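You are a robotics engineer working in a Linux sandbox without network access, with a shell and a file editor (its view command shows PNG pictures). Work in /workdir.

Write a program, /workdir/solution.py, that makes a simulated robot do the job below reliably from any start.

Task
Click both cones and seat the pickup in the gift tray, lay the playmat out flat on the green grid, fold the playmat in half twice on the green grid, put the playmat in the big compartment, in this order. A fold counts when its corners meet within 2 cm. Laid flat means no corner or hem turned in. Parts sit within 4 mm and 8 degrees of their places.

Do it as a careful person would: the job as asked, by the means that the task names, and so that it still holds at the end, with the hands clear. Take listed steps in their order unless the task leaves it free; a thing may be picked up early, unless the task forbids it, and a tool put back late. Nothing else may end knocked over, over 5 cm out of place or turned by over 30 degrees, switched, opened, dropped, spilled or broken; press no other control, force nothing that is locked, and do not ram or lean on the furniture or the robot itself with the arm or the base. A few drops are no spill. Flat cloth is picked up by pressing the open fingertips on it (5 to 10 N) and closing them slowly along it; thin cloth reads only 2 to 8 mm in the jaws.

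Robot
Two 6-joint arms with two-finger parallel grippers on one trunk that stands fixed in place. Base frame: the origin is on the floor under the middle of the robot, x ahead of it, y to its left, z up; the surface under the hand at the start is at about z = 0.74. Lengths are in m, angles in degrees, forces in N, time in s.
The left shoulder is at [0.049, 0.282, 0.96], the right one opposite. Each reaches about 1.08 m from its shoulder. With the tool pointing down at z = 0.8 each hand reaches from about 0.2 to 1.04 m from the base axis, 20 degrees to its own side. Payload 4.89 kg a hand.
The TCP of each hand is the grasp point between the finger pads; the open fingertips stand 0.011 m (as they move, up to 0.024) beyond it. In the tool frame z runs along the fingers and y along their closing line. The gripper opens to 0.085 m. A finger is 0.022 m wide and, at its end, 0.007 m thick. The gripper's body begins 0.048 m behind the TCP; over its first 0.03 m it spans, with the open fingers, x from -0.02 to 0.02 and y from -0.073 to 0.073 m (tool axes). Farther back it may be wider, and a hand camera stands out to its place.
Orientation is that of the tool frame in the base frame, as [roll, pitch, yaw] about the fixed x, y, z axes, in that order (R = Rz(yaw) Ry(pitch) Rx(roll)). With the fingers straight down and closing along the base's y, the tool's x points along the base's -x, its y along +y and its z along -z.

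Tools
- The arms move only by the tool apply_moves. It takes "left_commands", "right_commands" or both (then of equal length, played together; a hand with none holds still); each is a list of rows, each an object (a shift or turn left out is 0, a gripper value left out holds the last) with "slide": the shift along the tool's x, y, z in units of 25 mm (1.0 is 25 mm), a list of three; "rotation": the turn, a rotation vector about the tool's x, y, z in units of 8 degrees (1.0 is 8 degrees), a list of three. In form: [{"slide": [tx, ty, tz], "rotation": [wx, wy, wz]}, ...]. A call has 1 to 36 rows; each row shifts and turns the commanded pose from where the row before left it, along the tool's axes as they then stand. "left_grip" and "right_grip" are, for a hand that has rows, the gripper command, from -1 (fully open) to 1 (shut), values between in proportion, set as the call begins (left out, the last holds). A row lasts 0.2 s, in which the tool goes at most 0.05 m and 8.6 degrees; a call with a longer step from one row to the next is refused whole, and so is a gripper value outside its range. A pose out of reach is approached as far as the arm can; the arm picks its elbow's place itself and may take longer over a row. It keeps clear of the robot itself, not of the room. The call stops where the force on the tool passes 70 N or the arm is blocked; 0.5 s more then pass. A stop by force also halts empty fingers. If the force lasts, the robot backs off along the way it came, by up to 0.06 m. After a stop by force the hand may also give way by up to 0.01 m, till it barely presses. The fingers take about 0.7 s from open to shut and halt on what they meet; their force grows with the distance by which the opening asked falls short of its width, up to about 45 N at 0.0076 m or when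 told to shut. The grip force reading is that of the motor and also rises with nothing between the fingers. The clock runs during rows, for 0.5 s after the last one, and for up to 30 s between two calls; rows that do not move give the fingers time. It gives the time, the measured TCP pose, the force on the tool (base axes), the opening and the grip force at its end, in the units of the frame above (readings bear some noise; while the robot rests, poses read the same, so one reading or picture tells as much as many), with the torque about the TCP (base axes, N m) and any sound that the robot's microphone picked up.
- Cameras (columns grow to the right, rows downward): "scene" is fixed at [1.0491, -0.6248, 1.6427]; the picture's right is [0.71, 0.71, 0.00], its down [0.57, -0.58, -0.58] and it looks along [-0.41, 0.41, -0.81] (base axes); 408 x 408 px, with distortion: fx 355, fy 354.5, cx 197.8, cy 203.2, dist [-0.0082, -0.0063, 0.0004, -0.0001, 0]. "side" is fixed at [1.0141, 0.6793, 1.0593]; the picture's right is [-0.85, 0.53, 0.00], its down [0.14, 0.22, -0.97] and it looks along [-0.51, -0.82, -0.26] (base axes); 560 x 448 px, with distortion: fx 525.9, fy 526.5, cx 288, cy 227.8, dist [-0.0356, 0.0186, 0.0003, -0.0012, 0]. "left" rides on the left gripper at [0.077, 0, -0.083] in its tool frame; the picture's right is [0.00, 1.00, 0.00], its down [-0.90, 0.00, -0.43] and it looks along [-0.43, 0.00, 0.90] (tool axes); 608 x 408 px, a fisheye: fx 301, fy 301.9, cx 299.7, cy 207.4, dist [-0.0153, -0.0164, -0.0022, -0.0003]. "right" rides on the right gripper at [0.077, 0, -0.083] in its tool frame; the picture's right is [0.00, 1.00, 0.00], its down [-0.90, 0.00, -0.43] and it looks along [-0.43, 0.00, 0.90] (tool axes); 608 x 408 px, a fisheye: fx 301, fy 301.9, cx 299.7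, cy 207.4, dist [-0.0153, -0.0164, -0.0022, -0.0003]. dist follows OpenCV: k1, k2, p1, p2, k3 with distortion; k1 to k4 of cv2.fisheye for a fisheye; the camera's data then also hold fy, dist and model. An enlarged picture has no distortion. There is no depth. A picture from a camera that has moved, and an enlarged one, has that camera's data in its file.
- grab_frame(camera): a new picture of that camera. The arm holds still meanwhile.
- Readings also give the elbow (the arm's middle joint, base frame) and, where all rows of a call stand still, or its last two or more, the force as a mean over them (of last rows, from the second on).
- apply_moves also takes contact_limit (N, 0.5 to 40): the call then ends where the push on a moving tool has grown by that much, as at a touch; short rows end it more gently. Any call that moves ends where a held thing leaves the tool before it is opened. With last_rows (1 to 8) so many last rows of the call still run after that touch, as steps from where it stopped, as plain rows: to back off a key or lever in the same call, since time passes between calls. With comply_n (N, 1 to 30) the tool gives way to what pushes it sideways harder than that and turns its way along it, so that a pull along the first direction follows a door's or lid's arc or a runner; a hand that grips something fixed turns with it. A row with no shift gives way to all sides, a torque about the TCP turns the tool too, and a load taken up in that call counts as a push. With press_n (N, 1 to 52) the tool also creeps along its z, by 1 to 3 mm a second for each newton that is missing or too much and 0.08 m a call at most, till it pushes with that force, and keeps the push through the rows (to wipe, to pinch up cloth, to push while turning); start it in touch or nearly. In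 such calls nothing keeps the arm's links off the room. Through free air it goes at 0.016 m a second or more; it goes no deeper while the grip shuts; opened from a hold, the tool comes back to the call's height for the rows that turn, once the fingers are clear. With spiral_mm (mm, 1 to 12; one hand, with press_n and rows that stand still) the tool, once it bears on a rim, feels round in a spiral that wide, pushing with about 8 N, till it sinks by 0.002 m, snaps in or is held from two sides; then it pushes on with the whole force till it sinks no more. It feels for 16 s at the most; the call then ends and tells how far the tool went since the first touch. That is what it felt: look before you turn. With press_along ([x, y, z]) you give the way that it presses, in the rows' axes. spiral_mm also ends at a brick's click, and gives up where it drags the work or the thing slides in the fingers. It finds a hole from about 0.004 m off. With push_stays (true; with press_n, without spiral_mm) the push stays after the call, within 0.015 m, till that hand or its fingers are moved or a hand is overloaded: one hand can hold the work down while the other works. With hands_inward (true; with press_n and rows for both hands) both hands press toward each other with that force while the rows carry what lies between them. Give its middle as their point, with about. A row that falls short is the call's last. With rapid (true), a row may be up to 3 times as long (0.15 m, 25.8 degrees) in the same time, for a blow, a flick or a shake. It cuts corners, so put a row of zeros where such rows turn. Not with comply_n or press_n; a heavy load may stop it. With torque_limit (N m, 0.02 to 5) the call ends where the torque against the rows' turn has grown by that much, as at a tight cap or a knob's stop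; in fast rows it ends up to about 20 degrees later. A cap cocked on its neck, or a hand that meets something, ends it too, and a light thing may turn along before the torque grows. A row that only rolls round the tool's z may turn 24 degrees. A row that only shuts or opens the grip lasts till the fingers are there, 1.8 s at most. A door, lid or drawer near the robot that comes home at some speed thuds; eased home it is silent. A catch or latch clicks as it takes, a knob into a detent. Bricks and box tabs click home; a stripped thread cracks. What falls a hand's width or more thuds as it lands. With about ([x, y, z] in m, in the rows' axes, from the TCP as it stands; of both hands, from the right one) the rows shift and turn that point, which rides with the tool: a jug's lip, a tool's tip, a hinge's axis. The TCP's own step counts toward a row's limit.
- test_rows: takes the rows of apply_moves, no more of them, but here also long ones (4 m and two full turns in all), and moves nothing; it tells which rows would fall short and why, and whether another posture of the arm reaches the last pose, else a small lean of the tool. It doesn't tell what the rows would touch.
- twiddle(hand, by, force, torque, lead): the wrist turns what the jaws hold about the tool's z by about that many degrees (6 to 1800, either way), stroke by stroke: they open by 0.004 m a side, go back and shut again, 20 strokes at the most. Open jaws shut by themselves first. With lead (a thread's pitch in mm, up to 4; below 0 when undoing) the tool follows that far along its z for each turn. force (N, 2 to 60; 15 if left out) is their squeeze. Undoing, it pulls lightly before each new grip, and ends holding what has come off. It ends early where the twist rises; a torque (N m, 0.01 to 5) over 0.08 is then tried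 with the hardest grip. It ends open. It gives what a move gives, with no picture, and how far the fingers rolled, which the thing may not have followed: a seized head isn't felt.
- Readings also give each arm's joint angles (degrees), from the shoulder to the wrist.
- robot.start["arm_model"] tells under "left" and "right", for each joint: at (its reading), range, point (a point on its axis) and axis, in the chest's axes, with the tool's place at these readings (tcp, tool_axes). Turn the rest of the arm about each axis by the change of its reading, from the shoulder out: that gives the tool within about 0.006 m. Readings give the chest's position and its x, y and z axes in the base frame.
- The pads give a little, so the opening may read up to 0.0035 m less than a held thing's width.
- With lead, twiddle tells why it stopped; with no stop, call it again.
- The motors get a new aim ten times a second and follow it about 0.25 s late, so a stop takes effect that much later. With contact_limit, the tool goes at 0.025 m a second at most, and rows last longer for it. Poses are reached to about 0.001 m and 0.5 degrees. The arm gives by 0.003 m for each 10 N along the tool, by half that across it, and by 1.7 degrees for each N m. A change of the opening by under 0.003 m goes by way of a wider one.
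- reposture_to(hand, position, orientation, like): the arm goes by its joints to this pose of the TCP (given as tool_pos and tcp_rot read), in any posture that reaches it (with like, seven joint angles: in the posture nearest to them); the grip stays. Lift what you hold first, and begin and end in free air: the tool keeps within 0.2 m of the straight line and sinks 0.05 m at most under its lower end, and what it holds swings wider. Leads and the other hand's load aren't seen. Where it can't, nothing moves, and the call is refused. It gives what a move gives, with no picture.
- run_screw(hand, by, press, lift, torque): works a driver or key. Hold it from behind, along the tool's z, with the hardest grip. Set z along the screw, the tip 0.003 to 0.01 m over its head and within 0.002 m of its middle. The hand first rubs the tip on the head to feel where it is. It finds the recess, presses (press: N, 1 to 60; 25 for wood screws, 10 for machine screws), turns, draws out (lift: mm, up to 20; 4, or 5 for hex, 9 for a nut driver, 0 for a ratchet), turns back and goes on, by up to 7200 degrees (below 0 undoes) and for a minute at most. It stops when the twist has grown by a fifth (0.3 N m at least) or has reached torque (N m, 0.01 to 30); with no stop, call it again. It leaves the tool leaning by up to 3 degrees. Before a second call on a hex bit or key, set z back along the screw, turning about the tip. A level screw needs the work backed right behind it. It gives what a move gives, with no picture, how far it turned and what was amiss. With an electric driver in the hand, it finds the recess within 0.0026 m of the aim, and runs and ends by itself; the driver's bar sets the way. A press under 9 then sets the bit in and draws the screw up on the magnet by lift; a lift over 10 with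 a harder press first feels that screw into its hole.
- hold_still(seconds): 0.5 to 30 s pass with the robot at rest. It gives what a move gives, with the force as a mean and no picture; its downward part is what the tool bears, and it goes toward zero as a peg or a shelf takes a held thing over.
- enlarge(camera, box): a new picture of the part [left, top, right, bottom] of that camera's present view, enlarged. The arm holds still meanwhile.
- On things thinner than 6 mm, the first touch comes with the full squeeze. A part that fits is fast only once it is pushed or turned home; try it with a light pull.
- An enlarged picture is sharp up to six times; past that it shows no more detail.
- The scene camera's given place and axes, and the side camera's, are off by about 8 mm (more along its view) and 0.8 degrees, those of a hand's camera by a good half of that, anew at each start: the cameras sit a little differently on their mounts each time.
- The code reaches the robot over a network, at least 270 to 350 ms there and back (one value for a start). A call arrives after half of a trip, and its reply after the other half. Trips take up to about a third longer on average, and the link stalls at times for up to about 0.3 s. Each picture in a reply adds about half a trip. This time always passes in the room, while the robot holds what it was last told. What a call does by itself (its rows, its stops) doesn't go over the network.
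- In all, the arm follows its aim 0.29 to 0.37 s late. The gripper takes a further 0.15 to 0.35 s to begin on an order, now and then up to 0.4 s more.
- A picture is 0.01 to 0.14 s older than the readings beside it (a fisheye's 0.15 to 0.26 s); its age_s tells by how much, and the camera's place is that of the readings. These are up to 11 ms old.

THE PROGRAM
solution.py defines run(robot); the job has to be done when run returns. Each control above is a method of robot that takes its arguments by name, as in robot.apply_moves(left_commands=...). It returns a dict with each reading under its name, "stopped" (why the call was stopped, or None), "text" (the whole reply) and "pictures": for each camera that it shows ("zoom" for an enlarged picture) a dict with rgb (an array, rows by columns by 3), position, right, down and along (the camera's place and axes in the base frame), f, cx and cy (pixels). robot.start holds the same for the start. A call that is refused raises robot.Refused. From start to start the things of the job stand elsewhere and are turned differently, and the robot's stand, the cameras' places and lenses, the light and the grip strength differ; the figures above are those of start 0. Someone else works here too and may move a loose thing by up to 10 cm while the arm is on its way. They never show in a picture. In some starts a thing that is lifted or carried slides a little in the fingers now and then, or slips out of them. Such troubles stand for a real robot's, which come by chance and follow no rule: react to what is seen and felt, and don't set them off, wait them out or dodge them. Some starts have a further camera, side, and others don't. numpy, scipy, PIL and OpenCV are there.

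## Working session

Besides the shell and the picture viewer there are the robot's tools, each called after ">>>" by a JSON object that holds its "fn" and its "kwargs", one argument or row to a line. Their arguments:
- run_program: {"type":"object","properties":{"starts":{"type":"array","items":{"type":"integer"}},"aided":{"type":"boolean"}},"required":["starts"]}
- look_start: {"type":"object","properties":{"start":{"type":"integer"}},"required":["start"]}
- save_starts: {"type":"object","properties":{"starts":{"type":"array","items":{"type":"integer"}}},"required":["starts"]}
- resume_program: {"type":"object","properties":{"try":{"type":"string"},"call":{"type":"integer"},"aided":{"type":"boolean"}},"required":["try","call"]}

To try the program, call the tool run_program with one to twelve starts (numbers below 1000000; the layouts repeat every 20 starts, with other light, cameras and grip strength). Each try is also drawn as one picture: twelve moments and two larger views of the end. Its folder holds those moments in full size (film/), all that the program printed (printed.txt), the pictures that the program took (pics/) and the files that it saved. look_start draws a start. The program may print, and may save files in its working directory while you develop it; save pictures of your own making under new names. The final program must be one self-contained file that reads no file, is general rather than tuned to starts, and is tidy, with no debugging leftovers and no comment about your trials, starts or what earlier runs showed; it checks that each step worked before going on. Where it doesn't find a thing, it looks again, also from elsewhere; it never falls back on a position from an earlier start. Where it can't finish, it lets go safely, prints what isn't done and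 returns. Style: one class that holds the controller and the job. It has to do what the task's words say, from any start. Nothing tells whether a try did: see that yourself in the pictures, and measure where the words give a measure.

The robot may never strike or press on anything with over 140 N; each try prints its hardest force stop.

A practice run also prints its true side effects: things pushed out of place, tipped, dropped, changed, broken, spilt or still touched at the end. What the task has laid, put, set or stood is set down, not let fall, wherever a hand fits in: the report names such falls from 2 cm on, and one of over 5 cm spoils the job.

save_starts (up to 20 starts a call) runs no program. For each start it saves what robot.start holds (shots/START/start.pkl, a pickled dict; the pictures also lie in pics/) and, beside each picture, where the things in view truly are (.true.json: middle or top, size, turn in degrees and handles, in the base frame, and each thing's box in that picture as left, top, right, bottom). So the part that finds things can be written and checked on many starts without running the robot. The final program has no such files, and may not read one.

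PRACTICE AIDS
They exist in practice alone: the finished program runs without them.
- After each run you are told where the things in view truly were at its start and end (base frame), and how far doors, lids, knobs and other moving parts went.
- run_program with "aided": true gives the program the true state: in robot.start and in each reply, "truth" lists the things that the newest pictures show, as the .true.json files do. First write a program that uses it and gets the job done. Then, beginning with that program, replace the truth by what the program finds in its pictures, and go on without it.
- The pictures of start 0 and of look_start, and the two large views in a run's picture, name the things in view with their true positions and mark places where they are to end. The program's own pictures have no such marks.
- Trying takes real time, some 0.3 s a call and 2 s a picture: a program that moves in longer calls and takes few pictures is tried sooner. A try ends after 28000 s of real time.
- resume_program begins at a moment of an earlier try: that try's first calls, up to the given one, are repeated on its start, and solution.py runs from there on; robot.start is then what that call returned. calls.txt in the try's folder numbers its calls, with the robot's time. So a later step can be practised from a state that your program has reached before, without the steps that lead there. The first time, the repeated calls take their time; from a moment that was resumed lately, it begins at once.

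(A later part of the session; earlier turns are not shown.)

```bash
cd /workdir; cat dev/tail.py dev/build.sh dev/show.sh dev/states.py dev/draw.py; cat dev/e28.py dev/e30.py
```

```text
    # ---- dev only
    def log(self, *a):
        print(round(self.reading['clock'], 1), *a)

    def say(self, tag, h):
        l = self.reading
        extra = [x for x in l['text'].split('\n') if not x.startswith(('left', 'right', 'clock', 'chest'))]
        print(round(l['clock'], 1), tag, h, self.measured(h).round(4).tolist(), 'F', l[h + '_force'], 'w', l[h + '_gripper_width'], 'gf', l[h + '_grip_force'], extra)

    def peek(self, tag):
        _peeks[0] += 1
        if PEEK and 'side' in CAMS:
            c = snap(self, f'{_peeks[0]:02d}_{tag}', 'side', [110, 90, 430, 410])
        elif PEEK:
            c = snap(self, f'{_peeks[0]:02d}_{tag}', 'scene', [80, 70, 330, 320])
        else:
            return
        if c is not None: print('     gaps', gaps(c))

    def note(self, tag, chart, corners=(), marks=()):
        _peeks[0] += 1
        c = truth(self, tag)
        if c is not None: print('     gaps', gaps(c))
        if chart is None: return
        im = draw(chart, corners, None, marks)
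        if c is not None:
            for k, p in enumerate(c):
                q = (p[:2] - chart['points'][0, 0]) / MAP_STEP
                at = (int(im.shape[1] - 1 - round(q[1])), int(im.shape[0] - 1 - round(q[0])))
                cv2.circle(im, at, 2, (0, 0, 0), -1); cv2.putText(im, 'ABCD'[k], (at[0] + 5, at[1]), 0, 0.4, (0, 0, 0))
        cv2.imwrite(f'x_{_peeks[0]:02d}_{tag}.png', im[50:-50, 50:-50])

_peeks = [0]
PEEK = True
CAMS = ['side']
import pickle as _pk
np.set_printoptions(suppress=True, linewidth=200)
_dev = GiftSetPacker.develop
_count = [0]
def _develop(self, hand, raw):
    _count[0] += 1
    _pk.dump({'hand': hand, 'raw': raw, 'reading': {k: v for k, v in self.reading.items() if k != 'pictures'},
              'state': {k: v for k, v in vars(self).items() if k not in ('robot', 'reading', 'first')}}, open(f'p{_count[0]:03d}.pkl', 'wb'))
    self.pic_no = _count[0]
    return _dev(self, hand, raw)
GiftSetPacker.develop = _develop

_truth = {}
class _Spy:
    def __init__(self, robot):
        self._r = robot
        self.start, self.Refused = robot.start, robot.Refused
        self.n = 0
    def __getattr__(self, name):
        f = getattr(self._r, name)
        def call(**kw):
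            r = f(**kw)
            self.n += 1
            for t in r.get('truth') or []:
                _truth[t['name']] = t
            return r
        return call

def truth(j, tag=''):
    t = _truth.get('playmat')
    if t:
        print(round(j.reading['clock'], 1), 'call', j.robot.n, 'pic', _count[0], tag, {k: v for k, v in t.items() if k in ('own_corners', 'top_z', 'lies_open') or k not in ('name', 'centre', 'corners', 'box')})
        return np.array(t['own_corners'])

def top(j, name, hand='right'):
    x, y = j.grid[:2]
    j.travel({hand: pose((x - 0.08, y), TABLE + 0.33)}, settle=1, grips={hand: OPEN})
    pic = j.zoom(hand, at_height((x, y), TABLE), 0.25)
    cv2.imwrite(f'x_{name}.png', (pic['rgb'][..., ::-1] * 255).astype(np.uint8))
    return truth(j, name)

def snap(j, name, cam='side', box=None):
    rep = j.robot.grab_frame(camera=cam) if box is None else j.robot.enlarge(camera=cam, box=box)
    cv2.imwrite(f'x_{name}.png', rep['pictures'][cam if box is None else 'zoom']['rgb'][..., ::-1])
    return truth(j, name)

def pinch(j, goals, opening, force=7, steps=None, tag='pinch'):
    hands = list(goals)
    z = TABLE + tip_length(opening)
    j.travel({h: pose(g[:2], z + 0.012, g[2]) for h, g in goals.items()}, grips=dict.fromkeys(hands, opening), settle=1)
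    for h in hands:
        j.go(h, j.raised(h, -0.012), speed=0.05)
        j.rest([h], 3, press_n=force)
        j.say(tag + ' pressed', h)
        for w in steps or (0,):
            j.rest([h], 2, grip=w, press_n=force)
        j.say(tag + ' shut', h)

def pinch2(j, goals, opening, force=7, tag='pinch'):
    hands = list(goals)
    z = TABLE + tip_length(opening)
    j.travel({h: pose(g[:2], z + 0.012, g[2]) for h, g in goals.items()}, grips=dict.fromkeys(hands, opening), settle=1)
    j.move({h: [j.raised(h, -0.011)] for h in hands}, speed=0.05, press_n=force, settle=2)
    for h in hands: j.say(tag + ' pressed', h)
    j.rest(hands, 1, grip=0, press_n=force)
    for h in hands: j.say(tag + ' shut', h)

def top(j, name, hand=None):
    x, y = j.grid[:2]
    pics = j.sweep([(x - 0.05, y + 0.15, y - 0.15, TABLE + 0.33, 0)])
    pts = at_height(lattice(j.grid, (0.56, 0.6), 0.001), TABLE + 0.002)
    ims = [sample(p, p['rgb'], pts) for p in pics]
    cost = [sample(p, p['hidden'], pts) * 5 + (np.abs(project(p, pts) - p['centre']) > p['centre'] - 8).any(-1) * 5 + norm(pts - p['position']) for p in pics]
    im = np.where((cost[0] < cost[1])[..., None], *ims)
    im = (im[::-1, ::-1, ::-1] * 255).astype(np.uint8).copy()
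    c = truth(j, name)
    if c is not None:
        for k, p in enumerate(turned(c[:, :2] - j.grid[:2], -j.grid[2])):
            at = (int(round(300 - p[1] * 1000)), int(round(280 - p[0] * 1000)))
            cv2.circle(im, at, 4, (255, 0, 255), 1); cv2.putText(im, 'ABCD'[k], (at[0] + 5, at[1]), 0, 0.4, (255, 0, 255))
    cv2.imwrite(f'x_{name}.png', im)
    return c

def corner_shots(j, corners, tag, z=0.12):
    x, y = j.grid[:2]
    for k, c in enumerate(corners):
        h = 'left' if c[1] > y else 'right'
        j.hover(h, c[:2], 0, TABLE + z)
        pic = j.zoom(h, at_height(c, TABLE), 0.05)
        cv2.imwrite(f'x_{tag}{k}.png', (pic['rgb'][..., ::-1] * 255).astype(np.uint8))

def pair(centre, way, half, z, yaws):
    return {h: pose(np.asarray(centre) + SIDE[h] * half * heading(way + 90), TABLE + z, yaws[h] + way) for h in HANDS}

def go2(j, *ps, **kw):
    ok = j.move({h: [p[h] for p in ps] for h in HANDS}, **kw)
    if not ok: print('NOT ok', j.reading['stopped'], j.measured('left').round(3), j.measured('right').round(3))

def gaps(c):
    return {a + b: round(float(norm(c['ABCD'.index(a)] - c['ABCD'.index(b)])) * 1000) for a, b in itertools.combinations('ABCD', 2)}

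V = {'press': 3}
import os as _os, time as _time
def save_state(j, name):
    _pk.dump({k: v for k, v in vars(j).items() if k not in ('robot', 'reading', 'room')}, open(f'state_{name}.pkl', 'wb'))
    print('STATE', name, 'call', j.robot.n, 'clock', j.reading['clock'], 'wall', round(_time.time() - _t0))
_t0 = _time.time()
import sys as _sys, traceback as _tb
RUN, START = [int(x) for x in _os.path.basename(_os.getcwd()).split('_start')] if '_start' in _os.getcwd() else (0, 0)
def logged(f):
    def run(robot):
        out, _sys.stdout = _sys.stdout, open('log.txt', 'w', buffering=1)
        try:
            f(_Spy(robot))
        except Exception:
            _tb.print_exc(file=_sys.stdout); print('EXC', _tb.format_exc().splitlines()[-1], file=out)
        print('wall', round(_time.time() - _t0), _time.ctime())
        _sys.stdout = out
    return run
def restored(robot, run, name):
    j = GiftSetPacker.__new__(GiftSetPacker)
    vars(j).update(_pk.load(open(f'/workdir/runs/{run:03d}_start{START}/state_{name}.pkl', 'rb')))
    j.robot, j.reading = robot, robot.start
    return j

def closeup(j, name, point, half=45, cam='side'):
    c = CAM0[cam]
    d = np.asarray(point, float) - c['position']
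    u, v = c['cx'] + c['f'] * (d @ c['right']) / (d @ c['along']), c['cy'] + c['f'] * (d @ c['down']) / (d @ c['along'])
    h, w = c['rgb'].shape[:2]
    u, v = np.clip(u, half, w - half), np.clip(v, half, h - half)
    _peeks[0] += 1
    rep = j.robot.enlarge(camera=cam, box=[int(u - half), int(v - half), int(u + half), int(v + half)])
    cv2.imwrite(f'x_{_peeks[0]:02d}_{name}.png', rep['pictures']['zoom']['rgb'][..., ::-1])
    return np.array(_truth['playmat']['own_corners']) if 'playmat' in _truth else None
CAM0 = {}
def fingertips(j, h):
    p = j.measured(h)
    return p[:3] + attitude(p).apply([0, 0, tip_length(j.width(h))])
#!/bin/bash
cd /workdir; cat src/[a-y]_*.py dev/tail.py dev/draw.py dev/states.py "$@" > solution.py; python3 -m py_compile solution.py
#!/bin/bash
# show.sh run_dir cols size
cd /workdir; grep -v "own_corners" runs/$1/log.txt | sed 's/ F \[[^]]*\]//; s/array//g' | cut -c1-210; python3 dev/crop.py /tmp/m.png ${2:-6} ${3:-260} runs/$1/x_*.png
import base64 as _b64
STATES=_pk.loads(_b64.b64decode('gASVvRAAAAAAAAB9lChLAH2UKIwFbW91bnSUfZQojARsZWZ0lIwWbnVtcHkuX2NvcmUubXVsdGlhcnJheZSMDF9yZWNvbnN0cnVjdJSTlIwFbnVtcHmUjAduZGFycmF5lJOUSwCFlEMBYpSHlFKUKEsBSwaFlGgIjAVkdHlwZZSTlIwCZjiUiYiHlFKUKEsDjAE8lE5OTkr/////Sv////9LAHSUYolDMLk6XUUIgGQ/wVwwVzIyZL8YW5UibxhrP2zNedaSh3A/VRskTG1HdT8QM6hzZnRrv5R0lGKMBXJpZ2h0lGgHaApLAIWUaAyHlFKUKEsBSwaFlGgUiUMw74d74wHSVz+SrDvjV+gVv5nq7kg8DHM//euAm5KPY7/lWxiRR4+Av23Fh7gpzEc/lHSUYnWMBGdhaW6UfZQoaARoB2gKSwCFlGgMh5RSlChLAUsDhZRoEYwCZjSUiYiHlFKUKEsDaBVOTk5K/////0r/////SwB0lGKJQwyWfG4/b9V8PwAAgD+UdJRiaBloB2gKSwCFlGgMh5RSlChLAUsDhZRoKIlDDBBTez8AAIA/B7Z7P5R0lGJ1jARiYXNllH2UKGgEaAdoCksAhZRoDIeUUpQoSwFLA4WUaBSJQxjarPpcbcWuPx3J5T+k39o/mnecoiO57j+UdJRiaBloB2gKSwCFlGgMh5RSlChLAUsDhZRoFIlDGNqs+lxtxa4/pSxDHOvi2r+ad5yiI7nuP5R0lGJ1jARncmlklGgHaApLAIWUaAyHlFKUKEsBSwOFlGgUiUMYCUIEOEcz4z+8a3VP5+S2vwSWhbexP08/lHSUYowEdHJheZRoB2gKSwCFlGgMh5RSlChLAUsDhZRoFIlDGBKExAY6T+Q/QweTYS8P3b+zw2QwifBoQJR0lGKMBmNhbWVyYZR9lCiMBGxlZnSUfZQojA5naXZlbl9wb3NpdGlvbpRoB2gKSwCFlGgMh5RSlChLAUsDhZRoEYwCZjiUiYiHlFKUKEsDaBVOTk5K/////0r/////SwB0lGKJQxiq3TyAGJyzP1ZVrODkczG/gS9MpgpGtb+UdJRijApnaXZlbl9heGVzlGgHaApLAIWUaAyHlFKUKEsBSwNLA4aUaFmJQ0gvLd3jwSdVv3WgAcSP4ey/z3nr6jWP279Extcn/v/vP03nQGkJ9VC/vO5BVaEsS78DFlcT69czP5i0C9I4j9u/pS1W55Dh7D+UdJRijARzaXpllGgHaApLAIWUaAyHlFKUKEsBSwKFlGgRjAJpOJSJiIeUUpQoSwNoFU5OTkr/////Sv////9LAHSUYolDEGACAAAAAAAAmAEAAAAAAACUdJRijAV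mb2N1c5RoB2gKSwCFlGgMh5RSlChLAUsChZRoFIlDEAAAAAAA0HJAZmZmZmbeckCUdJRijAZjZW50cmWUaAdoCksAhZRoDIeUUpQoSwFLAoWUaBSJQxAzMzMzM7tyQM3MzMzM7GlAlHSUYowEZGlzdJRoB2gKSwCFlGgMh5RSlChLAUsEhZRoFIlDIEvIBz2bVY+/CRueXinLkL8vbqMBvAViv2EyVTAqqTO/lHSUYnWMBXJpZ2h0lH2UKGhSaAdoCksAhZRoDIeUUpQoSwFLA4WUaFmJQxhv+Q/pt6+zPyuq8dJNYlA/wUs3iUFgtb+UdJRiaF1oB2gKSwCFlGgMh5RSlChLAUsDSwOGlGhZiUNItXqGWwNNEz+Q43mIJOPsvwKlmlKciNu/gmrk+v//7z8jYnfzKpQePzBnhVsDTRO//6928yqUHj8GemNInIjbv5DjeYgk4+w/lHSUYmhkaAdoCksAhZRoDIeUUpQoSwFLAoWUaGuJQxBgAgAAAAAAAJgBAAAAAAAAlHSUYmhvaAdoCksAhZRoDIeUUpQoSwFLAoWUaBSJQxAAAAAAANByQGZmZmZm3nJAlHSUYmh2aAdoCksAhZRoDIeUUpQoSwFLAoWUaBSJQxAzMzMzM7tyQM3MzMzM7GlAlHSUYmh9aAdoCksAhZRoDIeUUpQoSwFLBIWUaBSJQyBLyAc9m1WPvwkbnl4py5C/L26jAbwFYr9hMlUwKqkzv5R0lGJ1dXVLDH2UKGgCfZQojARsZWZ0lGgHaApLAIWUaAyHlFKUKEsBSwaFlGgRjAJmOJSJiIeUUpQoSwNoFU5OTkr/////Sv////9LAHSUYolDMO2g7G48Fzs/jX1XNdDhT7/7jCpkR5aIPyO3ZZpMZF+/gEx18uKgZr8cnsZE9M/1PpR0lGKMBXJpZ2h0lGgHaApLAIWUaAyHlFKUKEsBSwaFlGiziUMwjHjbBuGjaD9zU6skWEZtPwbJRXKRA3G/LygivQPkgr//9u1V55V8P9bhAbnva0Y/lHSUYnVoIH2UKGisaAdoCksAhZRoDIeUUpQoSwFLA4WUaBGMAmY0lImIh5RSlChLA2gVTk5OSv////9K/////0sAdJRiiUMMB4BwP9v3eD8AAIA/lHSUYmi3aAdoCksAhZRoDIeUUpQoSwFLA4WUaMWJQwwAAIA/v3N2Pzp3bz+UdJRidWgyfZQoaKxoB2gKSwCFlGgMh5RSlChLAUsDhZRos4lDGJaQD3o2q64/4XoUrkfh2j990LNZ9bnuP5R0lGJot2gHaApLAIWUaAyHlFKUKEsBSwOFlGiziUMYlpAPejarrj/hehSuR+Hav33Qs1n1ue4/lHSUYnVoQGgHaApLAIWUaAyHlFKUKEsBSwOFlGiziUMYzeZOFgGa4T+5FBzVBraDPzlKAkGG08E/lHSUYmhHaAdoCksAhZRoDIeUUpQoSwFLA4WUaLOJQxjuVcotUHXiP1j9Cpb/s6u/akMI/Uq1Z0CUdJRiaE59lChoUH2UKGhSaAdoCksAhZRoDIeUUpQoSwFLA4WUaFmJQxijTkATYcOzP1IzVTAqqTO/ob3BFyZTtb+UdJRiaF1oB2gKSwCFlGgMh5RSlChLAUsDSwOGlGhZiUNI5XhfOdC1Ub/B5WI1FOTsv7eLrXiohNu/9eidVP7/7z+cgvvD485Gv3MHFxtGPlG/AdxABzlURT/o4K3Oq4TbvxDddkcU5Ow/lHSUYmhkaAdoCksAhZRoDIeUUpQoSwFLAoWUaGuJQxBgAgAAAAAAAJgBAAAAAAAAlHSUYmhvaAdoCksAhZRoDIeUUpQoSwFLAoWUaLOJQxAAAAAAANByQGZmZmZm3nJAlHSUYmh2aAdoCksAhZRoDIeUUpQoSwFLAoWUaLOJQxAzMzMzM7tyQM3MzMzM7GlAlHSUYmh9aAdoCksAhZRoDIeUUpQoSwFLBIWUaLOJQyBLyAc9m1WPvwkbnl4py5C/L26jAbwFYr9hMlUwKqkzv5R0lGJ1aIR9lChoUmgHaApLAIWUaAyHlFKUKEsBSwOFlGhZiUMYt2sJ+aBnsz9WqvHSTWJAv/GgZ7Pqc7W/lHSUYmhdaAdoCksAhZRoDIeUUpQoSwFLA0sDhpRoWYlDSKveWednMFC/eGf0B1ri7L8Iklwt6Yvbv9C+ssz+/+8/RL60/OdvR78ashKVNRNKvwL4yTWb5To/h90WceuL27+8GgBuWuLsP5R0lGJoZGgHaApLAIWUaAyHlFKUKEsBSwKFlGhriUMQYAIAAAAAAACYAQAAAAAAAJR0lGJob2gHaApLAIWUaAyHlFKUKEsBSwKFlGiziUMQAAAAAADQckBmZmZmZt5yQJR0lGJodmgHaApLAIWUaAyHlFKUKEsBSwK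FlGiziUMQMzMzMzO7ckDNzMzMzOxpQJR0lGJofWgHaApLAIWUaAyHlFKUKEsBSwSFlGiziUMgS8gHPZtVj78JG55eKcuQvy9uowG8BWK/YTJVMCqpM7+UdJRidXV1SxN9lChoAn2UKIwEbGVmdJRoB2gKSwCFlGgMh5RSlChLAUsGhZRoEYwCZjiUiYiHlFKUKEsDaBVOTk5K/////0r/////SwB0lGKJQzBjaZHkEwdlP2T7vj2lAWs/eB5qqPe5eb9+IoctQCBTP2IwwjSFIlk/yZgvDIbLYD+UdJRijAVyaWdodJRoB2gKSwCFlGgMh5RSlChLAUsGhZRqPAEAAIlDMPcjiyjPaGQ/rXUTb4sPTL9rXuOXA55jP78GG7MBtGe/dkxS965nVT9Wd3hLTXRoP5R0lGJ1aCB9lChqNQEAAGgHaApLAIWUaAyHlFKUKEsBSwOFlGgRjAJmNJSJiIeUUpQoSwNoFU5OTkr/////Sv////9LAHSUYolDDEKGZj+rxnk/AACAP5R0lGJqQAEAAGgHaApLAIWUaAyHlFKUKEsBSwOFlGpOAQAAiUMM3AF/PwAAgD9p+Xg/lHSUYnVoMn2UKGo1AQAAaAdoCksAhZRoDIeUUpQoSwFLA4WUajwBAACJQxjarPpcbcWuPy6QoPgx5to/1sVtNIC37j+UdJRiakABAABoB2gKSwCFlGgMh5RSlChLAUsDhZRqPAEAAIlDGNqs+lxtxa4/lGWIY13c2r/WxW00gLfuP5R0lGJ1aEBoB2gKSwCFlGgMh5RSlChLAUsDhZRqPAEAAIlDGKQna1b7Z+Y/NhKeyATrtr/YoveTJcnBP5R0lGJoR2gHaApLAIWUaAyHlFKUKEsBSwOFlGo8AQAAiUMYX6VuT0915z9lf1MqIt3evxGseNTkY2dAlHSUYmhOfZQoaFB9lChoUmgHaApLAIWUaAyHlFKUKEsBSwOFlGhZiUMYT2uad5yisz+tRBzr4jY6v5H2Bl+YTLW/lHSUYmhdaAdoCksAhZRoDIeUUpQoSwFLA0sDhpRoWYlDSEiavrflrEY/78AfZEvj7L+C65ju9ofbv+XZzrL8/+8/I0/5EEt+FL/zXmcIQAtdP4CgCVUxxVq/S5GaPPmH27+YSBZMSOPsP5R0lGJoZGgHaApLAIWUaAyHlFKUKEsBSwKFlGhriUMQYAIAAAAAAACYAQAAAAAAAJR0lGJob2gHaApLAIWUaAyHlFKUKEsBSwKFlGo8AQAAiUMQAAAAAADQckBmZmZmZt5yQJR0lGJodmgHaApLAIWUaAyHlFKUKEsBSwKFlGo8AQAAiUMQMzMzMzO7ckDNzMzMzOxpQJR0lGJofWgHaApLAIWUaAyHlFKUKEsBSwSFlGo8AQAAiUMgS8gHPZtVj78JG55eKcuQvy9uowG8BWK/YTJVMCqpM7+UdJRidWiEfZQoaFJoB2gKSwCFlGgMh5RSlChLAUsDhZRoWYlDGNf5fmq8dLM/k5CmlhF2ZTwRaCJseHq1v5R0lGJoXWgHaApLAIWUaAyHlFKUKEsBSwNLA4aUaFmJQ0hU8E3HHRhJPxTJ3FSq4uy/v7dHPZqK278sNjrP/P/vP43o4cr9p/E+jYMCsvCTXD8Avfsde61Zv5KFlhiditu/X46Ceqfi7D+UdJRiaGRoB2gKSwCFlGgMh5RSlChLAUsChZRoa4lDEGACAAAAAAAAmAEAAAAAAACUdJRiaG9oB2gKSwCFlGgMh5RSlChLAUsChZRqPAEAAIlDEAAAAAAA0HJAZmZmZmbeckCUdJRiaHZoB2gKSwCFlGgMh5RSlChLAUsChZRqPAEAAIlDEDMzMzMzu3JAzczMzMzsaUCUdJRiaH1oB2gKSwCFlGgMh5RSlChLAUsEhZRqPAEAAIlDIEvIBz2bVY+/CRueXinLkL8vbqMBvAViv2EyVTAqqTO/lHSUYnV1dXUu'))

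def resumed(robot, start):
    j = GiftSetPacker.__new__(GiftSetPacker)
    j.robot, j.reading = robot, robot.start
    vars(j).update(STATES[start])
    j.aim = {h: j.measured(h) for h in HANDS}
    j.loose = {}
    return j
def draw(chart, corners=(), fit=None, marks=(), lines=()):
    im = (chart['rgb'][..., ::-1] * 255).astype(np.uint8).copy()
    im[chart['cloth'] & ~shrunk(chart['cloth'], 1)] = (0, 0, 255)
    im[~chart['seen']] //= 3
    def px(p):
        q = (np.asarray(p)[:2] - chart['points'][0, 0]) / MAP_STEP
        return int(round(q[1])), int(round(q[0]))
    for c in corners:
        for w, col in zip(c['ways'], ((255, 0, 0), (0, 255, 255))):
            cv2.line(im, px(c['tip']), px(c['tip'] + 0.03 * heading(w)), col, 1)
        cv2.circle(im, px(c['tip']), 4, (255, 255, 255), 1)
    if fit is not None:
        r = fit[0] + rectangle(np.zeros(3), MAT) @ fit[1]
        for a, b in zip(r, np.roll(r, 1, 0)): cv2.line(im, px(a), px(b), (255, 255, 255), 1)
    for p in marks: cv2.circle(im, px(p), 3, (255, 0, 255), 1)
    for a, b in lines: cv2.line(im, px(a), px(b), (255, 0, 255), 1)
    return im[::-1, ::-1].copy()
def hook(j, tip, inward, kind, opening, lean, comb, tag):
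    depth = opening / 2 - 0.001
    way = inward
    if kind == 'edge':
        way = inward + 45
        at = tip + depth * heading(way) + 0.022 * heading(way - 90)
    else:
        at = tip + depth * heading(way)
    D = 0.17
    options = []
    for hand in HANDS:
        for yaw in (way + 90 + k * 180 for k in range(-3, 4)):
            def P(s, h, L):
                return leaning(pose(at + s * heading(way), TABLE + SHUT_TIP + h, yaw), way + 180, L)
            end = D - 2 * opening + 0.02
            hend = 0.007 + 0.012 * math.sin(math.radians(lean))
            steps = [P(0, 0, 0), P(0.01, 0.025, 0), P(end * 0.5, 0.06, lean / 2), P(end * 0.9, 0.03, lean), P(end, hend, lean)]
            m = j.margin([{hand: p} for p in steps])
            options.append((min(m, 0.03), -abs(yaw - j.easiest_yaw(hand, steps[0])) + 300 * SIDE[hand] * tip[1], len(options), hand, steps))
    m, _, _, hand, steps = max(options)
    if m < 0:
        print(tag, 'out of reach'); return
    c0 = np.array(_truth['playmat']['own_corners']); k = int(norm(c0[:, :2] - tip).argmin())
    j.make_way(hand, steps[0])
    if not j.pinch({hand: steps[0]}, opening, 7):
        print('RESULT', tag, 'no hold'); j.release([hand]); return
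    j.go(hand, *steps[1:], speed=0.1, settle=2)
    ft = fingertips(j, hand)
    def rel(name):
        c = closeup(j, f'{tag}_{name}', ft + [0, 0, 0.015])[k]
        return (np.r_[turned(c[:2] - ft[:2], -way), c[2] - TABLE] * 1000).round().astype(int).tolist()
    held = rel('held')
    j.rest([hand], grip=0.016 if lean else 0.03)
    opened = rel('open')
    if comb:
        low = pose(ft[:2], TABLE + tip_length(0.016 if lean else 0.03) + comb, steps[-1][3])
        j.go(hand, low + np.r_[0.01 * heading(way), 0, 0, 0, 0], low + np.r_[0.06 * heading(way), 0, 0, 0, 0], speed=0.05)
        j.go(hand, j.raised(hand, 0.07), speed=0.15)
    else:
        j.go(hand, j.backed(j.aim[hand], 0.07), speed=0.1)
    print('RESULT', tag, 'ABCD'[k], kind, opening, 'lean', lean, 'comb', comb, 'held', held, 'open', opened, 'end', rel('end'), 'seen tip err', ((tip - c0[k, :2]) * 1000).round())

TESTS = [('diag', 0.04, 0, 0), ('diag', 0.04, 0, 0.005), ('diag', 0.04, 45, 0), ('diag', 0.04, 45, 0.005),
         ('edge', 0.04, 0, 0.005), ('edge', 0.04, 45, 0), ('diag', 0.032, 45, 0), ('diag', 0.032, 0, 0.005)]

@logged
def run(robot):
    global CAMS, PEEK
    PEEK = False
    CAM0.update(robot.start['pictures'])
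    n = ORDER.index(START)
    V.update(press=5, lean=30, opening=0.04, hold=0.027)
    j = GiftSetPacker(robot)
    j.pack_parts()
    save_state(j, 'rigid')
    j.home = j.tray.copy()
    j.clear_grid()
    j.fetch_mat()
    save_state(j, 'towed')
    for k in range(3):
        ch = j.scan()
        j.note('scan', ch, j.mat_corners(ch))
        save_state(j, f'scan{k}')
        flat = j.flatness(ch)
        if flat: break
        plan = j.plan_spread(ch)
        if plan is None or k == 2: return
        j.spread(plan)
    frame, tips, borders, least = flat
    for k, tip in enumerate(tips):
        if borders[k] > 0.043:
            hook(j, tip, frame[2] + 45 + 90 * k, *TESTS[(4 * n + k + n // 2) % 8], f'h{k}')
    j.note('end', j.scan())
ORDER = [20, 22, 23, 24, 26, 27, 28, 29, 33, 36, 38, 39]
def lower_tips(j, chart, way, middle):
    rim = chart['rim']
    return {side: rim[(rim @ heading(way + 40 * side)).argmax()] for side in (1, -1)}

def hold_poses(j, grips, points, way, height, splay):
    return {hand: leaning(pose(points[side], TABLE + SHUT_TIP + height, way + yaw), way - 90 * side, splay) for hand, (side, yaw) in grips.items()}

def flip_fold(j, chart, length, finals, P):
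    frame, size = j.box_of(chart)
    opening, inset, splay = P['opening'], P['inset'], P['splay']
    plans = []
    for way in frame[2] + np.array([0, 180, -180]):
        tips = j.tips(chart, np.r_[frame[:2], way], size)
        points = {side: tip - (opening / 2 - P['off']) * heading(way) - side * inset * heading(way + 90) for side, tip in ((-1, tips[1]), (1, tips[2]))}
        middle, half = (points[1] + points[-1]) / 2, norm(points[1] - points[-1]) / 2
        for rank, (final, centre) in enumerate(finals):
            final = way + wrap(final - way)
            if abs(final - way) > 115: continue
            hem = centre + length / 4 * heading(final)
            hang = length - opening + 0.004
            for grips in j.grip_choices(90):
                if not j.turnable(grips, [(middle, way), (hem, final)], half): continue
                def at(middle, way, height):
                    return hold_poses(j, grips, {s: middle + s * half * heading(way + 90) for s in (1, -1)}, way, height, splay)
                take = hold_poses(j, grips, points, way, 0, splay)
                lift = [at(middle - 0.01 * heading(way), way, 0.04), at(middle - 0.3 * hang * heading(way), way, 0.65 * hang)]
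                count = 2 + int(abs(final - way) / 20)
                lift += [at(m, w, hang + 0.025) for m, w in zip(np.linspace(middle - 0.5 * hang * heading(way), hem + P['drag'] * heading(final), count), np.linspace(way, final, count))]
                back = length / 2 + P['beyond']
                down = [at(hem + (P['drag'] - 0.03) * heading(final), final, hang - 0.005), at(hem - back * heading(final), final, hang - length / 2 + P['extra'])]
                m = j.margin([take, *lift, *down, at(hem - 0.03 * heading(final), final, 0)])
                if m > 0:
                    plans.append((rank, abs(final - way), -round(min(m, 0.02), 3), len(plans), grips, take, lift, down, final, half, hem))
    require(plans, 'no plan')
    rank, _, m, _, grips, take, lift, down, way, half, hem = min(plans)
    print('plan', rank, m, grips, way, half, {h: p.round(3) for h, p in take.items()})
    if not pinch3(j, take, opening, P['force']):
        print('no hold'); j.release(HANDS); return
    def shots(name):
        for hand in P.get('watch', HANDS):
            c = closeup(j, f'{name}_{hand}', fingertips(j, hand) + [0, 0, 0.01], 55)
        print(name, gaps(c), ((c - [0, 0, TABLE]) * 1000).round().astype(int).tolist())
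    shots('pinched')
    j.follow(lift, speed=0.18, settle=2)
    j.peek('hang')
    j.follow(down, speed=0.13, settle=2)
    ch = j.chart([j.look(hand) for hand in HANDS])
    seen = lower_tips(j, ch, way, hem)
    j.note('apex', ch, marks=seen.values())
    j.peek('apex')
    print('seen', seen, 'hem', hem)
    way = way + wrap(bearing(seen[1] - seen[-1]) - 90 - way)
    end = (seen[1] + seen[-1]) / 2 - P['reach'] * heading(way)
    half = min(half, norm(seen[1] - seen[-1]) / 2 - inset) + P['taut']
    start, height = (down[-1]['left'][:2] + down[-1]['right'][:2]) / 2, down[-1]['left'][2] - TABLE - SHUT_TIP
    def at(middle, height):
        return hold_poses(j, grips, {s: middle + s * half * heading(way + 90) for s in (1, -1)}, way, height, splay)
    j.follow([at(start + s * (end - start), P['level'] + h * (height - P['level'])) for s, h in ((0.3, 0.97), (0.65, 0.7), (0.93, 0.28), (1, 0))], speed=0.1, settle=2)
    print('tips at', {h: (fingertips(j, h) * 1000).round() for h in HANDS})
    shots('laid')
    j.rest(HANDS, grip=P['open'])
    shots('open')
    j.move({hand: [j.raised(hand, 0.07)] for hand in HANDS}, speed=0.1)
    ch = j.scan()
    j.note('folded', ch)
    j.peek('folded')
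    return ch

def pinch3(j, goals, opening, force):
    def low(p, h): return p + [0, 0, h + tip_length(opening) - SHUT_TIP + 0.011 * math.sin(math.radians(norm(p[4:]))), 0, 0, 0]
    j.move({hand: j.route(hand, low(p, 0.03), TABLE + 0.09) for hand, p in goals.items()}, grips=dict.fromkeys(goals, opening), speed=0.18, settle=2)
    j.move({hand: [low(p, 0.002)] for hand, p in goals.items()}, speed=0.06)
    j.rest(goals, 2, press_n=force)
    j.rest(goals, grip=0, press_n=force)
    for hand in goals: j.say('shut %.3f' % opening, hand)
    j.move({hand: [j.raised(hand, 0.01)] for hand in goals}, speed=0.05)
    return j.holds(goals)

@logged
def run(robot):
    global CAMS
    CAM0.update(_pk.load(open(f'/workdir/runs/034_start{START}/cam0.pkl', 'rb')))
    j = restored(robot, 34, 'scan1')
    ch = j.scan()
    x, y = j.grid[:2]
    P = dict(opening=0.044, off=0.002, inset=0.014, reach=0.03, level=0.007, force=7, open=0.044, watch=['left'], splay=0, drag=0.05, beyond=0.01, extra=0.0, taut=0.002)
    ch = flip_fold(j, ch, 0.35, [(180, np.array([x - 0.04, y + 0.0]))], P)
    save_state(j, 'fold1')
    P.update(level=0.011, force=9, watch=HANDS, splay=8)
    flip_fold(j, ch, 0.3, [(w, np.array([x - 0.04, y + 0.03])) for w in (0, 180, 90, -90)], P)
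    save_state(j, 'fold2')
```

```bash
cd /workdir; cat dev/crop.py dev/mont.py dev/off.py; ls runs/034_start27; cat runs/036_start27/log.txt | grep -v "^STATE" | cut -c1-330
```

```text
import sys,cv2,numpy as np
out,cols,size=sys.argv[1],int(sys.argv[2]),int(sys.argv[3])
tiles=[]
for f in sys.argv[4:]:
    im=cv2.imread(f)
    if im is None: im=np.zeros((size,size,3),np.uint8)
    elif im.shape[:2]!=(608,608):
        m=(im[...,2]>250)&(im[...,1]<5)&(im[...,0]<5)
        if m.any():
            v,u=np.nonzero(m); cv,cu=(v.min()+v.max())//2,(u.min()+u.max())//2; r=max(np.ptp(v),np.ptp(u))//2+18
            im=cv2.copyMakeBorder(im,r,r,r,r,0)[cv:cv+2*r,cu:cu+2*r]
    im=cv2.resize(im,(size,size),interpolation=cv2.INTER_AREA if im.shape[0]>size else cv2.INTER_CUBIC)
    cv2.putText(im,f.split('start')[-1].replace('/x_',' ')[:-4],(2,11),0,0.4,(255,0,255))
    tiles.append(im)
while len(tiles)%cols: tiles.append(tiles[0]*0)
cv2.imwrite(out,np.vstack([np.hstack(tiles[i:i+cols]) for i in range(0,len(tiles),cols)]))
import sys,cv2,numpy as np
def mont(files,cols,out,scale=1.0):
    ims=[cv2.imread(f) if isinstance(f,str) else f for f in files]
    ims=[cv2.resize(i,None,fx=scale,fy=scale,interpolation=cv2.INTER_AREA if scale<1 else cv2.INTER_CUBIC) for i in ims]
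    h=max(i.shape[0] for i in ims); w=max(i.shape[1] for i in ims)
    rows=(len(ims)+cols-1)//cols
    M=np.zeros((rows*h,cols*w,3),np.uint8)
    for k,i in enumerate(ims):
        M[(k//cols)*h:(k//cols)*h+i.shape[0],(k%cols)*w:(k%cols)*w+i.shape[1]]=i
    cv2.imwrite(out,M)
if __name__=='__main__':
    mont(sys.argv[4:],int(sys.argv[2]),sys.argv[1],float(sys.argv[3]))
import sys,json,pickle,time,glob
sys.path.insert(0,'dev'); from mont import mont
exec(''.join(open(f).read() for f in sorted(glob.glob('src/[a-y]_*.py'))))
np.set_printoptions(suppress=True, linewidth=200)
GiftSetPacker.log=lambda s,*a: print(*a)
GiftSetPacker.say=lambda s,*a: None
def load(run,n):
    d=pickle.load(open(f'runs/{run}/p{n:03d}.pkl','rb'))
    j=GiftSetPacker.__new__(GiftSetPacker); vars(j).update(d['state']); j.reading=d['reading']
    return j,j.develop(d['hand'],d['raw'])
def bgr(p): return (p['rgb'][...,::-1]*255).astype(np.uint8).copy()
def edge(im,m,c): im[m&~shrunk(m,1)]=c
calls.txt
cam0.pkl
film
film.png
log.txt
p001.pkl
p002.pkl
p003.pkl
p004.pkl
p005.pkl
p006.pkl
p007.pkl
p008.pkl
p009.pkl
p010.pkl
p011.pkl
p012.pkl
p013.pkl
p014.pkl
p015.pkl
p016.pkl
p017.pkl
p018.pkl
p019.pkl
p020.pkl
p021.pkl
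p022.pkl
p023.pkl
p024.pkl
p025.pkl
p026.pkl
p027.pkl
p028.pkl
p029.pkl
p030.pkl
p031.pkl
p032.pkl
p033.pkl
p034.pkl
p035.pkl
p036.pkl
p037.pkl
p038.pkl
pics
printed.txt
solution.py
state_rigid.pkl
state_scan0.pkl
state_scan1.pkl
state_towed.pkl
x_01_scan.png
x_04_scan.png
x_05_h0_held.png
x_06_h0_open.png
x_07_h0_end.png
x_08_h1_held.png
x_09_h1_open.png
x_10_h1_end.png
x_11_h3_held.png
x_12_h3_open.png
x_13_h3_end.png
x_14_end.png
plan 0 -0.02 {'left': (-1, -90), 'right': (1, -90)} 180.0 0.13022736005764032 {'left': array([ 0.518, -0.005,  0.764, 88.222,  0.   ,  0.   ]), 'right': array([ 0.5  , -0.264,  0.764, 88.222,  0.   ,  0.   ])}
237.1 shut 0.044 left [0.5178, -0.0053, 0.7658, 88.4004, -0.1139, -0.497] F [1.7, -0.1, 7.4] w 0.0081 gf 8.4 []
237.1 shut 0.044 right [0.5008, -0.2642, 0.7655, 88.401, -0.311, -0.3915] F [0.3, 0.9, 5.4] w 0.0024 gf 41.9 []
pinched {'AB': 317, 'AC': 432, 'AD': 288, 'BC': 270, 'BD': 407, 'CD': 309} [[823, 8, 1], [506, -9, 1], [500, -279, 9], [809, -280, 1]]
244.8 call 11 pic 2 02_hang {'top_z': 1.086, 'own_corners': [[0.477, 0.024, 0.759], [0.467, -0.015, 1.06], [0.472, -0.287, 1.073], [0.477, -0.262, 0.748]], 'lies_open': 0.11}
     gaps {'AB': 304, 'AC': 442, 'AD': 286, 'BC': 272, 'BD': 398, 'CD': 326}
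249.4 call 14 pic 4 apex {'top_z': 0.887, 'own_corners': [[0.488, 0.023, 0.747], [0.699, -0.014, 0.861], [0.707, -0.283, 0.875], [0.476, -0.257, 0.741]], 'lies_open': 0.67}
     gaps {'AB': 243, 'AC': 397, 'AD': 280, 'BC': 269, 'BD': 351, 'CD': 268}
249.4 call 15 pic 4 04_apex {'top_z': 0.887, 'own_corners': [[0.488, 0.023, 0.747], [0.699, -0.014, 0.861], [0.707, -0.283, 0.875], [0.476, -0.257, 0.741]], 'lies_open': 0.67}
     gaps {'AB': 243, 'AC': 397, 'AD': 280, 'BC': 269, 'BD': 351, 'CD': 268}
seen {1: array([ 0.47817338, -0.25805503]), -1: array([0.48266202, 0.02332789])} hem [ 0.52301699 -0.14006003]
tips at {'left': array([513.,  10., 749.]), 'right': array([ 510., -247.,  750.])}
laid {'AB': 30, 'AC': 287, 'AD': 281, 'BC': 266, 'BD': 263, 'CD': 38} [[481, 25, 9], [503, 5, 3], [510, -261, 10], [473, -256, 1]]
open {'AB': 28, 'AC': 287, 'AD': 285, 'BC': 268, 'BD': 266, 'CD': 20} [[481, 26, 6], [500, 6, 3], [491, -261, 19], [475, -259, 8]]
265.6 call 23 pic 6 folded {'top_z': 0.771, 'own_corners': [[0.481, 0.026, 0.746], [0.5, 0.006, 0.743], [0.489, -0.261, 0.76], [0.475, -0.259, 0.748]], 'lies_open': 0.49}
     gaps {'AB': 28, 'AC': 287, 'AD': 285, 'BC': 268, 'BD': 266, 'CD': 19}
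265.6 call 24 pic 6 08_folded {'top_z': 0.771, 'own_corners': [[0.481, 0.026, 0.746], [0.5, 0.006, 0.743], [0.489, -0.261, 0.76], [0.475, -0.259, 0.748]], 'lies_open': 0.49}
     gaps {'AB': 28, 'AC': 287, 'AD': 285, 'BC': 268, 'BD': 266, 'CD': 19}
plan 0 -0.008 {'left': (1, -90), 'right': (-1, -90)} 0.0 0.07190214529838974 {'left': array([ 0.491,  0.005,  0.764, -2.802, -0.391, -7.99 ]), 'right': array([ 0.641,  0.   ,  0.764, -2.802,  0.391,  7.99 ])}
278.2 shut 0.044 left [0.4921, 0.0034, 0.7677, -3.0, -0.4292, -8.1888] F [1.2, 0.7, 9.0] w 0.0059 gf 25.4 []
278.2 shut 0.044 right [0.6434, 0.0001, 0.7665, -2.9933, 0.3028, 7.6947] F [-1.3, -2.3, 8.1] w 0.0044 gf 25.4 []
pinched {'AB': 31, 'AC': 252, 'AD': 255, 'BC': 252, 'BD': 256, 'CD': 7} [[479, 5, 9], [508, 4, 20], [487, -247, 5], [482, -250, 1]]
287.9 call 33 pic 6 11_hang {'top_z': 1.051, 'own_corners': [[0.736, -0.025, 1.018], [0.736, -0.053, 1.03], [0.737, -0.02, 0.763], [0.74, -0.048, 0.749]], 'lies_open': 0.06}
     gaps {'AB': 30, 'AC': 255, 'AD': 270, 'BC': 269, 'BD': 281, 'CD': 31}
292.0 call 36 pic 8 apex {'top_z': 0.884, 'own_corners': [[0.526, -0.025, 0.851], [0.526, -0.053, 0.863], [0.701, -0.013, 0.752], [0.728, -0.048, 0.742]], 'lies_open': 0.37}
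     gaps {'AB': 30, 'AC': 201, 'AD': 231, 'BC': 211, 'BD': 236, 'CD': 45}
292.0 call 37 pic 8 13_apex {'top_z': 0.884, 'own_corners': [[0.526, -0.025, 0.851], [0.526, -0.053, 0.863], [0.701, -0.013, 0.752], [0.728, -0.048, 0.742]], 'lies_open': 0.37}
     gaps {'AB': 30, 'AC': 201, 'AD': 231, 'BC': 211, 'BD': 236, 'CD': 45}
seen {1: array([ 0.70759763, -0.01601469]), -1: array([ 0.73042621, -0.20092159])} hem [ 0.68551699 -0.11006003]
tips at {'left': array([683., -39., 750.]), 'right': array([ 698., -187.,  754.])}
laid {'AB': 31, 'AC': 20, 'AD': 53, 'BC': 43, 'BD': 48, 'CD': 48} [[682, -25, 9], [686, -53, 21], [698, -13, 13], [730, -47, 3]]
open {'AB': 34, 'AC': 15, 'AD': 44, 'BC': 43, 'BD': 29, 'CD': 48} [[692, -23, 3], [702, -55, 10], [698, -12, 12], [729, -47, 3]]
307.6 call 47 pic 10 folded {'top_z': 0.761, 'own_corners': [[0.692, -0.023, 0.743], [0.702, -0.055, 0.75], [0.698, -0.012, 0.752], [0.729, -0.047, 0.743]], 'lies_open': 0.28}
     gaps {'AB': 34, 'AC': 15, 'AD': 44, 'BC': 43, 'BD': 29, 'CD': 48}
307.6 call 48 pic 10 19_folded {'top_z': 0.761, 'own_corners': [[0.692, -0.023, 0.743], [0.702, -0.055, 0.75], [0.698, -0.012, 0.752], [0.729, -0.047, 0.743]], 'lies_open': 0.28}
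     gaps {'AB': 34, 'AC': 15, 'AD': 44, 'BC': 43, 'BD': 29, 'CD': 48}
wall 397 Tue Dec 22 17:54:53 2026
```

```bash
cd /workdir; ls runs/034_start*/x_01_scan.png; python3 dev/mont.py /tmp/m.png 4 480 runs/034_start*/x_01_scan.png
```

```text
runs/034_start20/x_01_scan.png
runs/034_start22/x_01_scan.png
runs/034_start23/x_01_scan.png
runs/034_start24/x_01_scan.png
runs/034_start26/x_01_scan.png
runs/034_start27/x_01_scan.png
runs/034_start28/x_01_scan.png
runs/034_start29/x_01_scan.png
runs/034_start33/x_01_scan.png
runs/034_start36/x_01_scan.png
runs/034_start38/x_01_scan.pngTraceback (most recent call last):
  File "/workdir/dev/mont.py", line 12, in <module>
    mont(sys.argv[4:],int(sys.argv[2]),sys.argv[1],float(sys.argv[3]))
    ~~~~^^^^^^^^^^^^^^^^^^^^^^^^^^^^^^^^^^^^^^^^^^^^^^^^^^^^^^^^^^^^^^
  File "/workdir/dev/mont.py", line 4, in mont
    ims=[cv2.resize(i,None,fx=scale,fy=scale,interpolation=cv2.INTER_AREA if scale<1 else cv2.INTER_CUBIC) for i in ims]
         ~~~~~~~~~~^^^^^^^^^^^^^^^^^^^^^^^^^^^^^^^^^^^^^^^^^^^^^^^^^^^^^^^^^^^^^^^^^^^^^^^^^^^^^^^^^^^^^^^
cv2.error: OpenCV(4.12.0) /io/opencv/modules/core/src/alloc.cpp:73: error: (-4:Insufficient memory) Failed to allocate 233045683200 bytes in function 'OutOfMemoryError'
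```

```bash
cd /workdir; python3 dev/crop.py /tmp/m.png 4 440 runs/034_start*/x_01_scan.png
```

```text
(no output)
```

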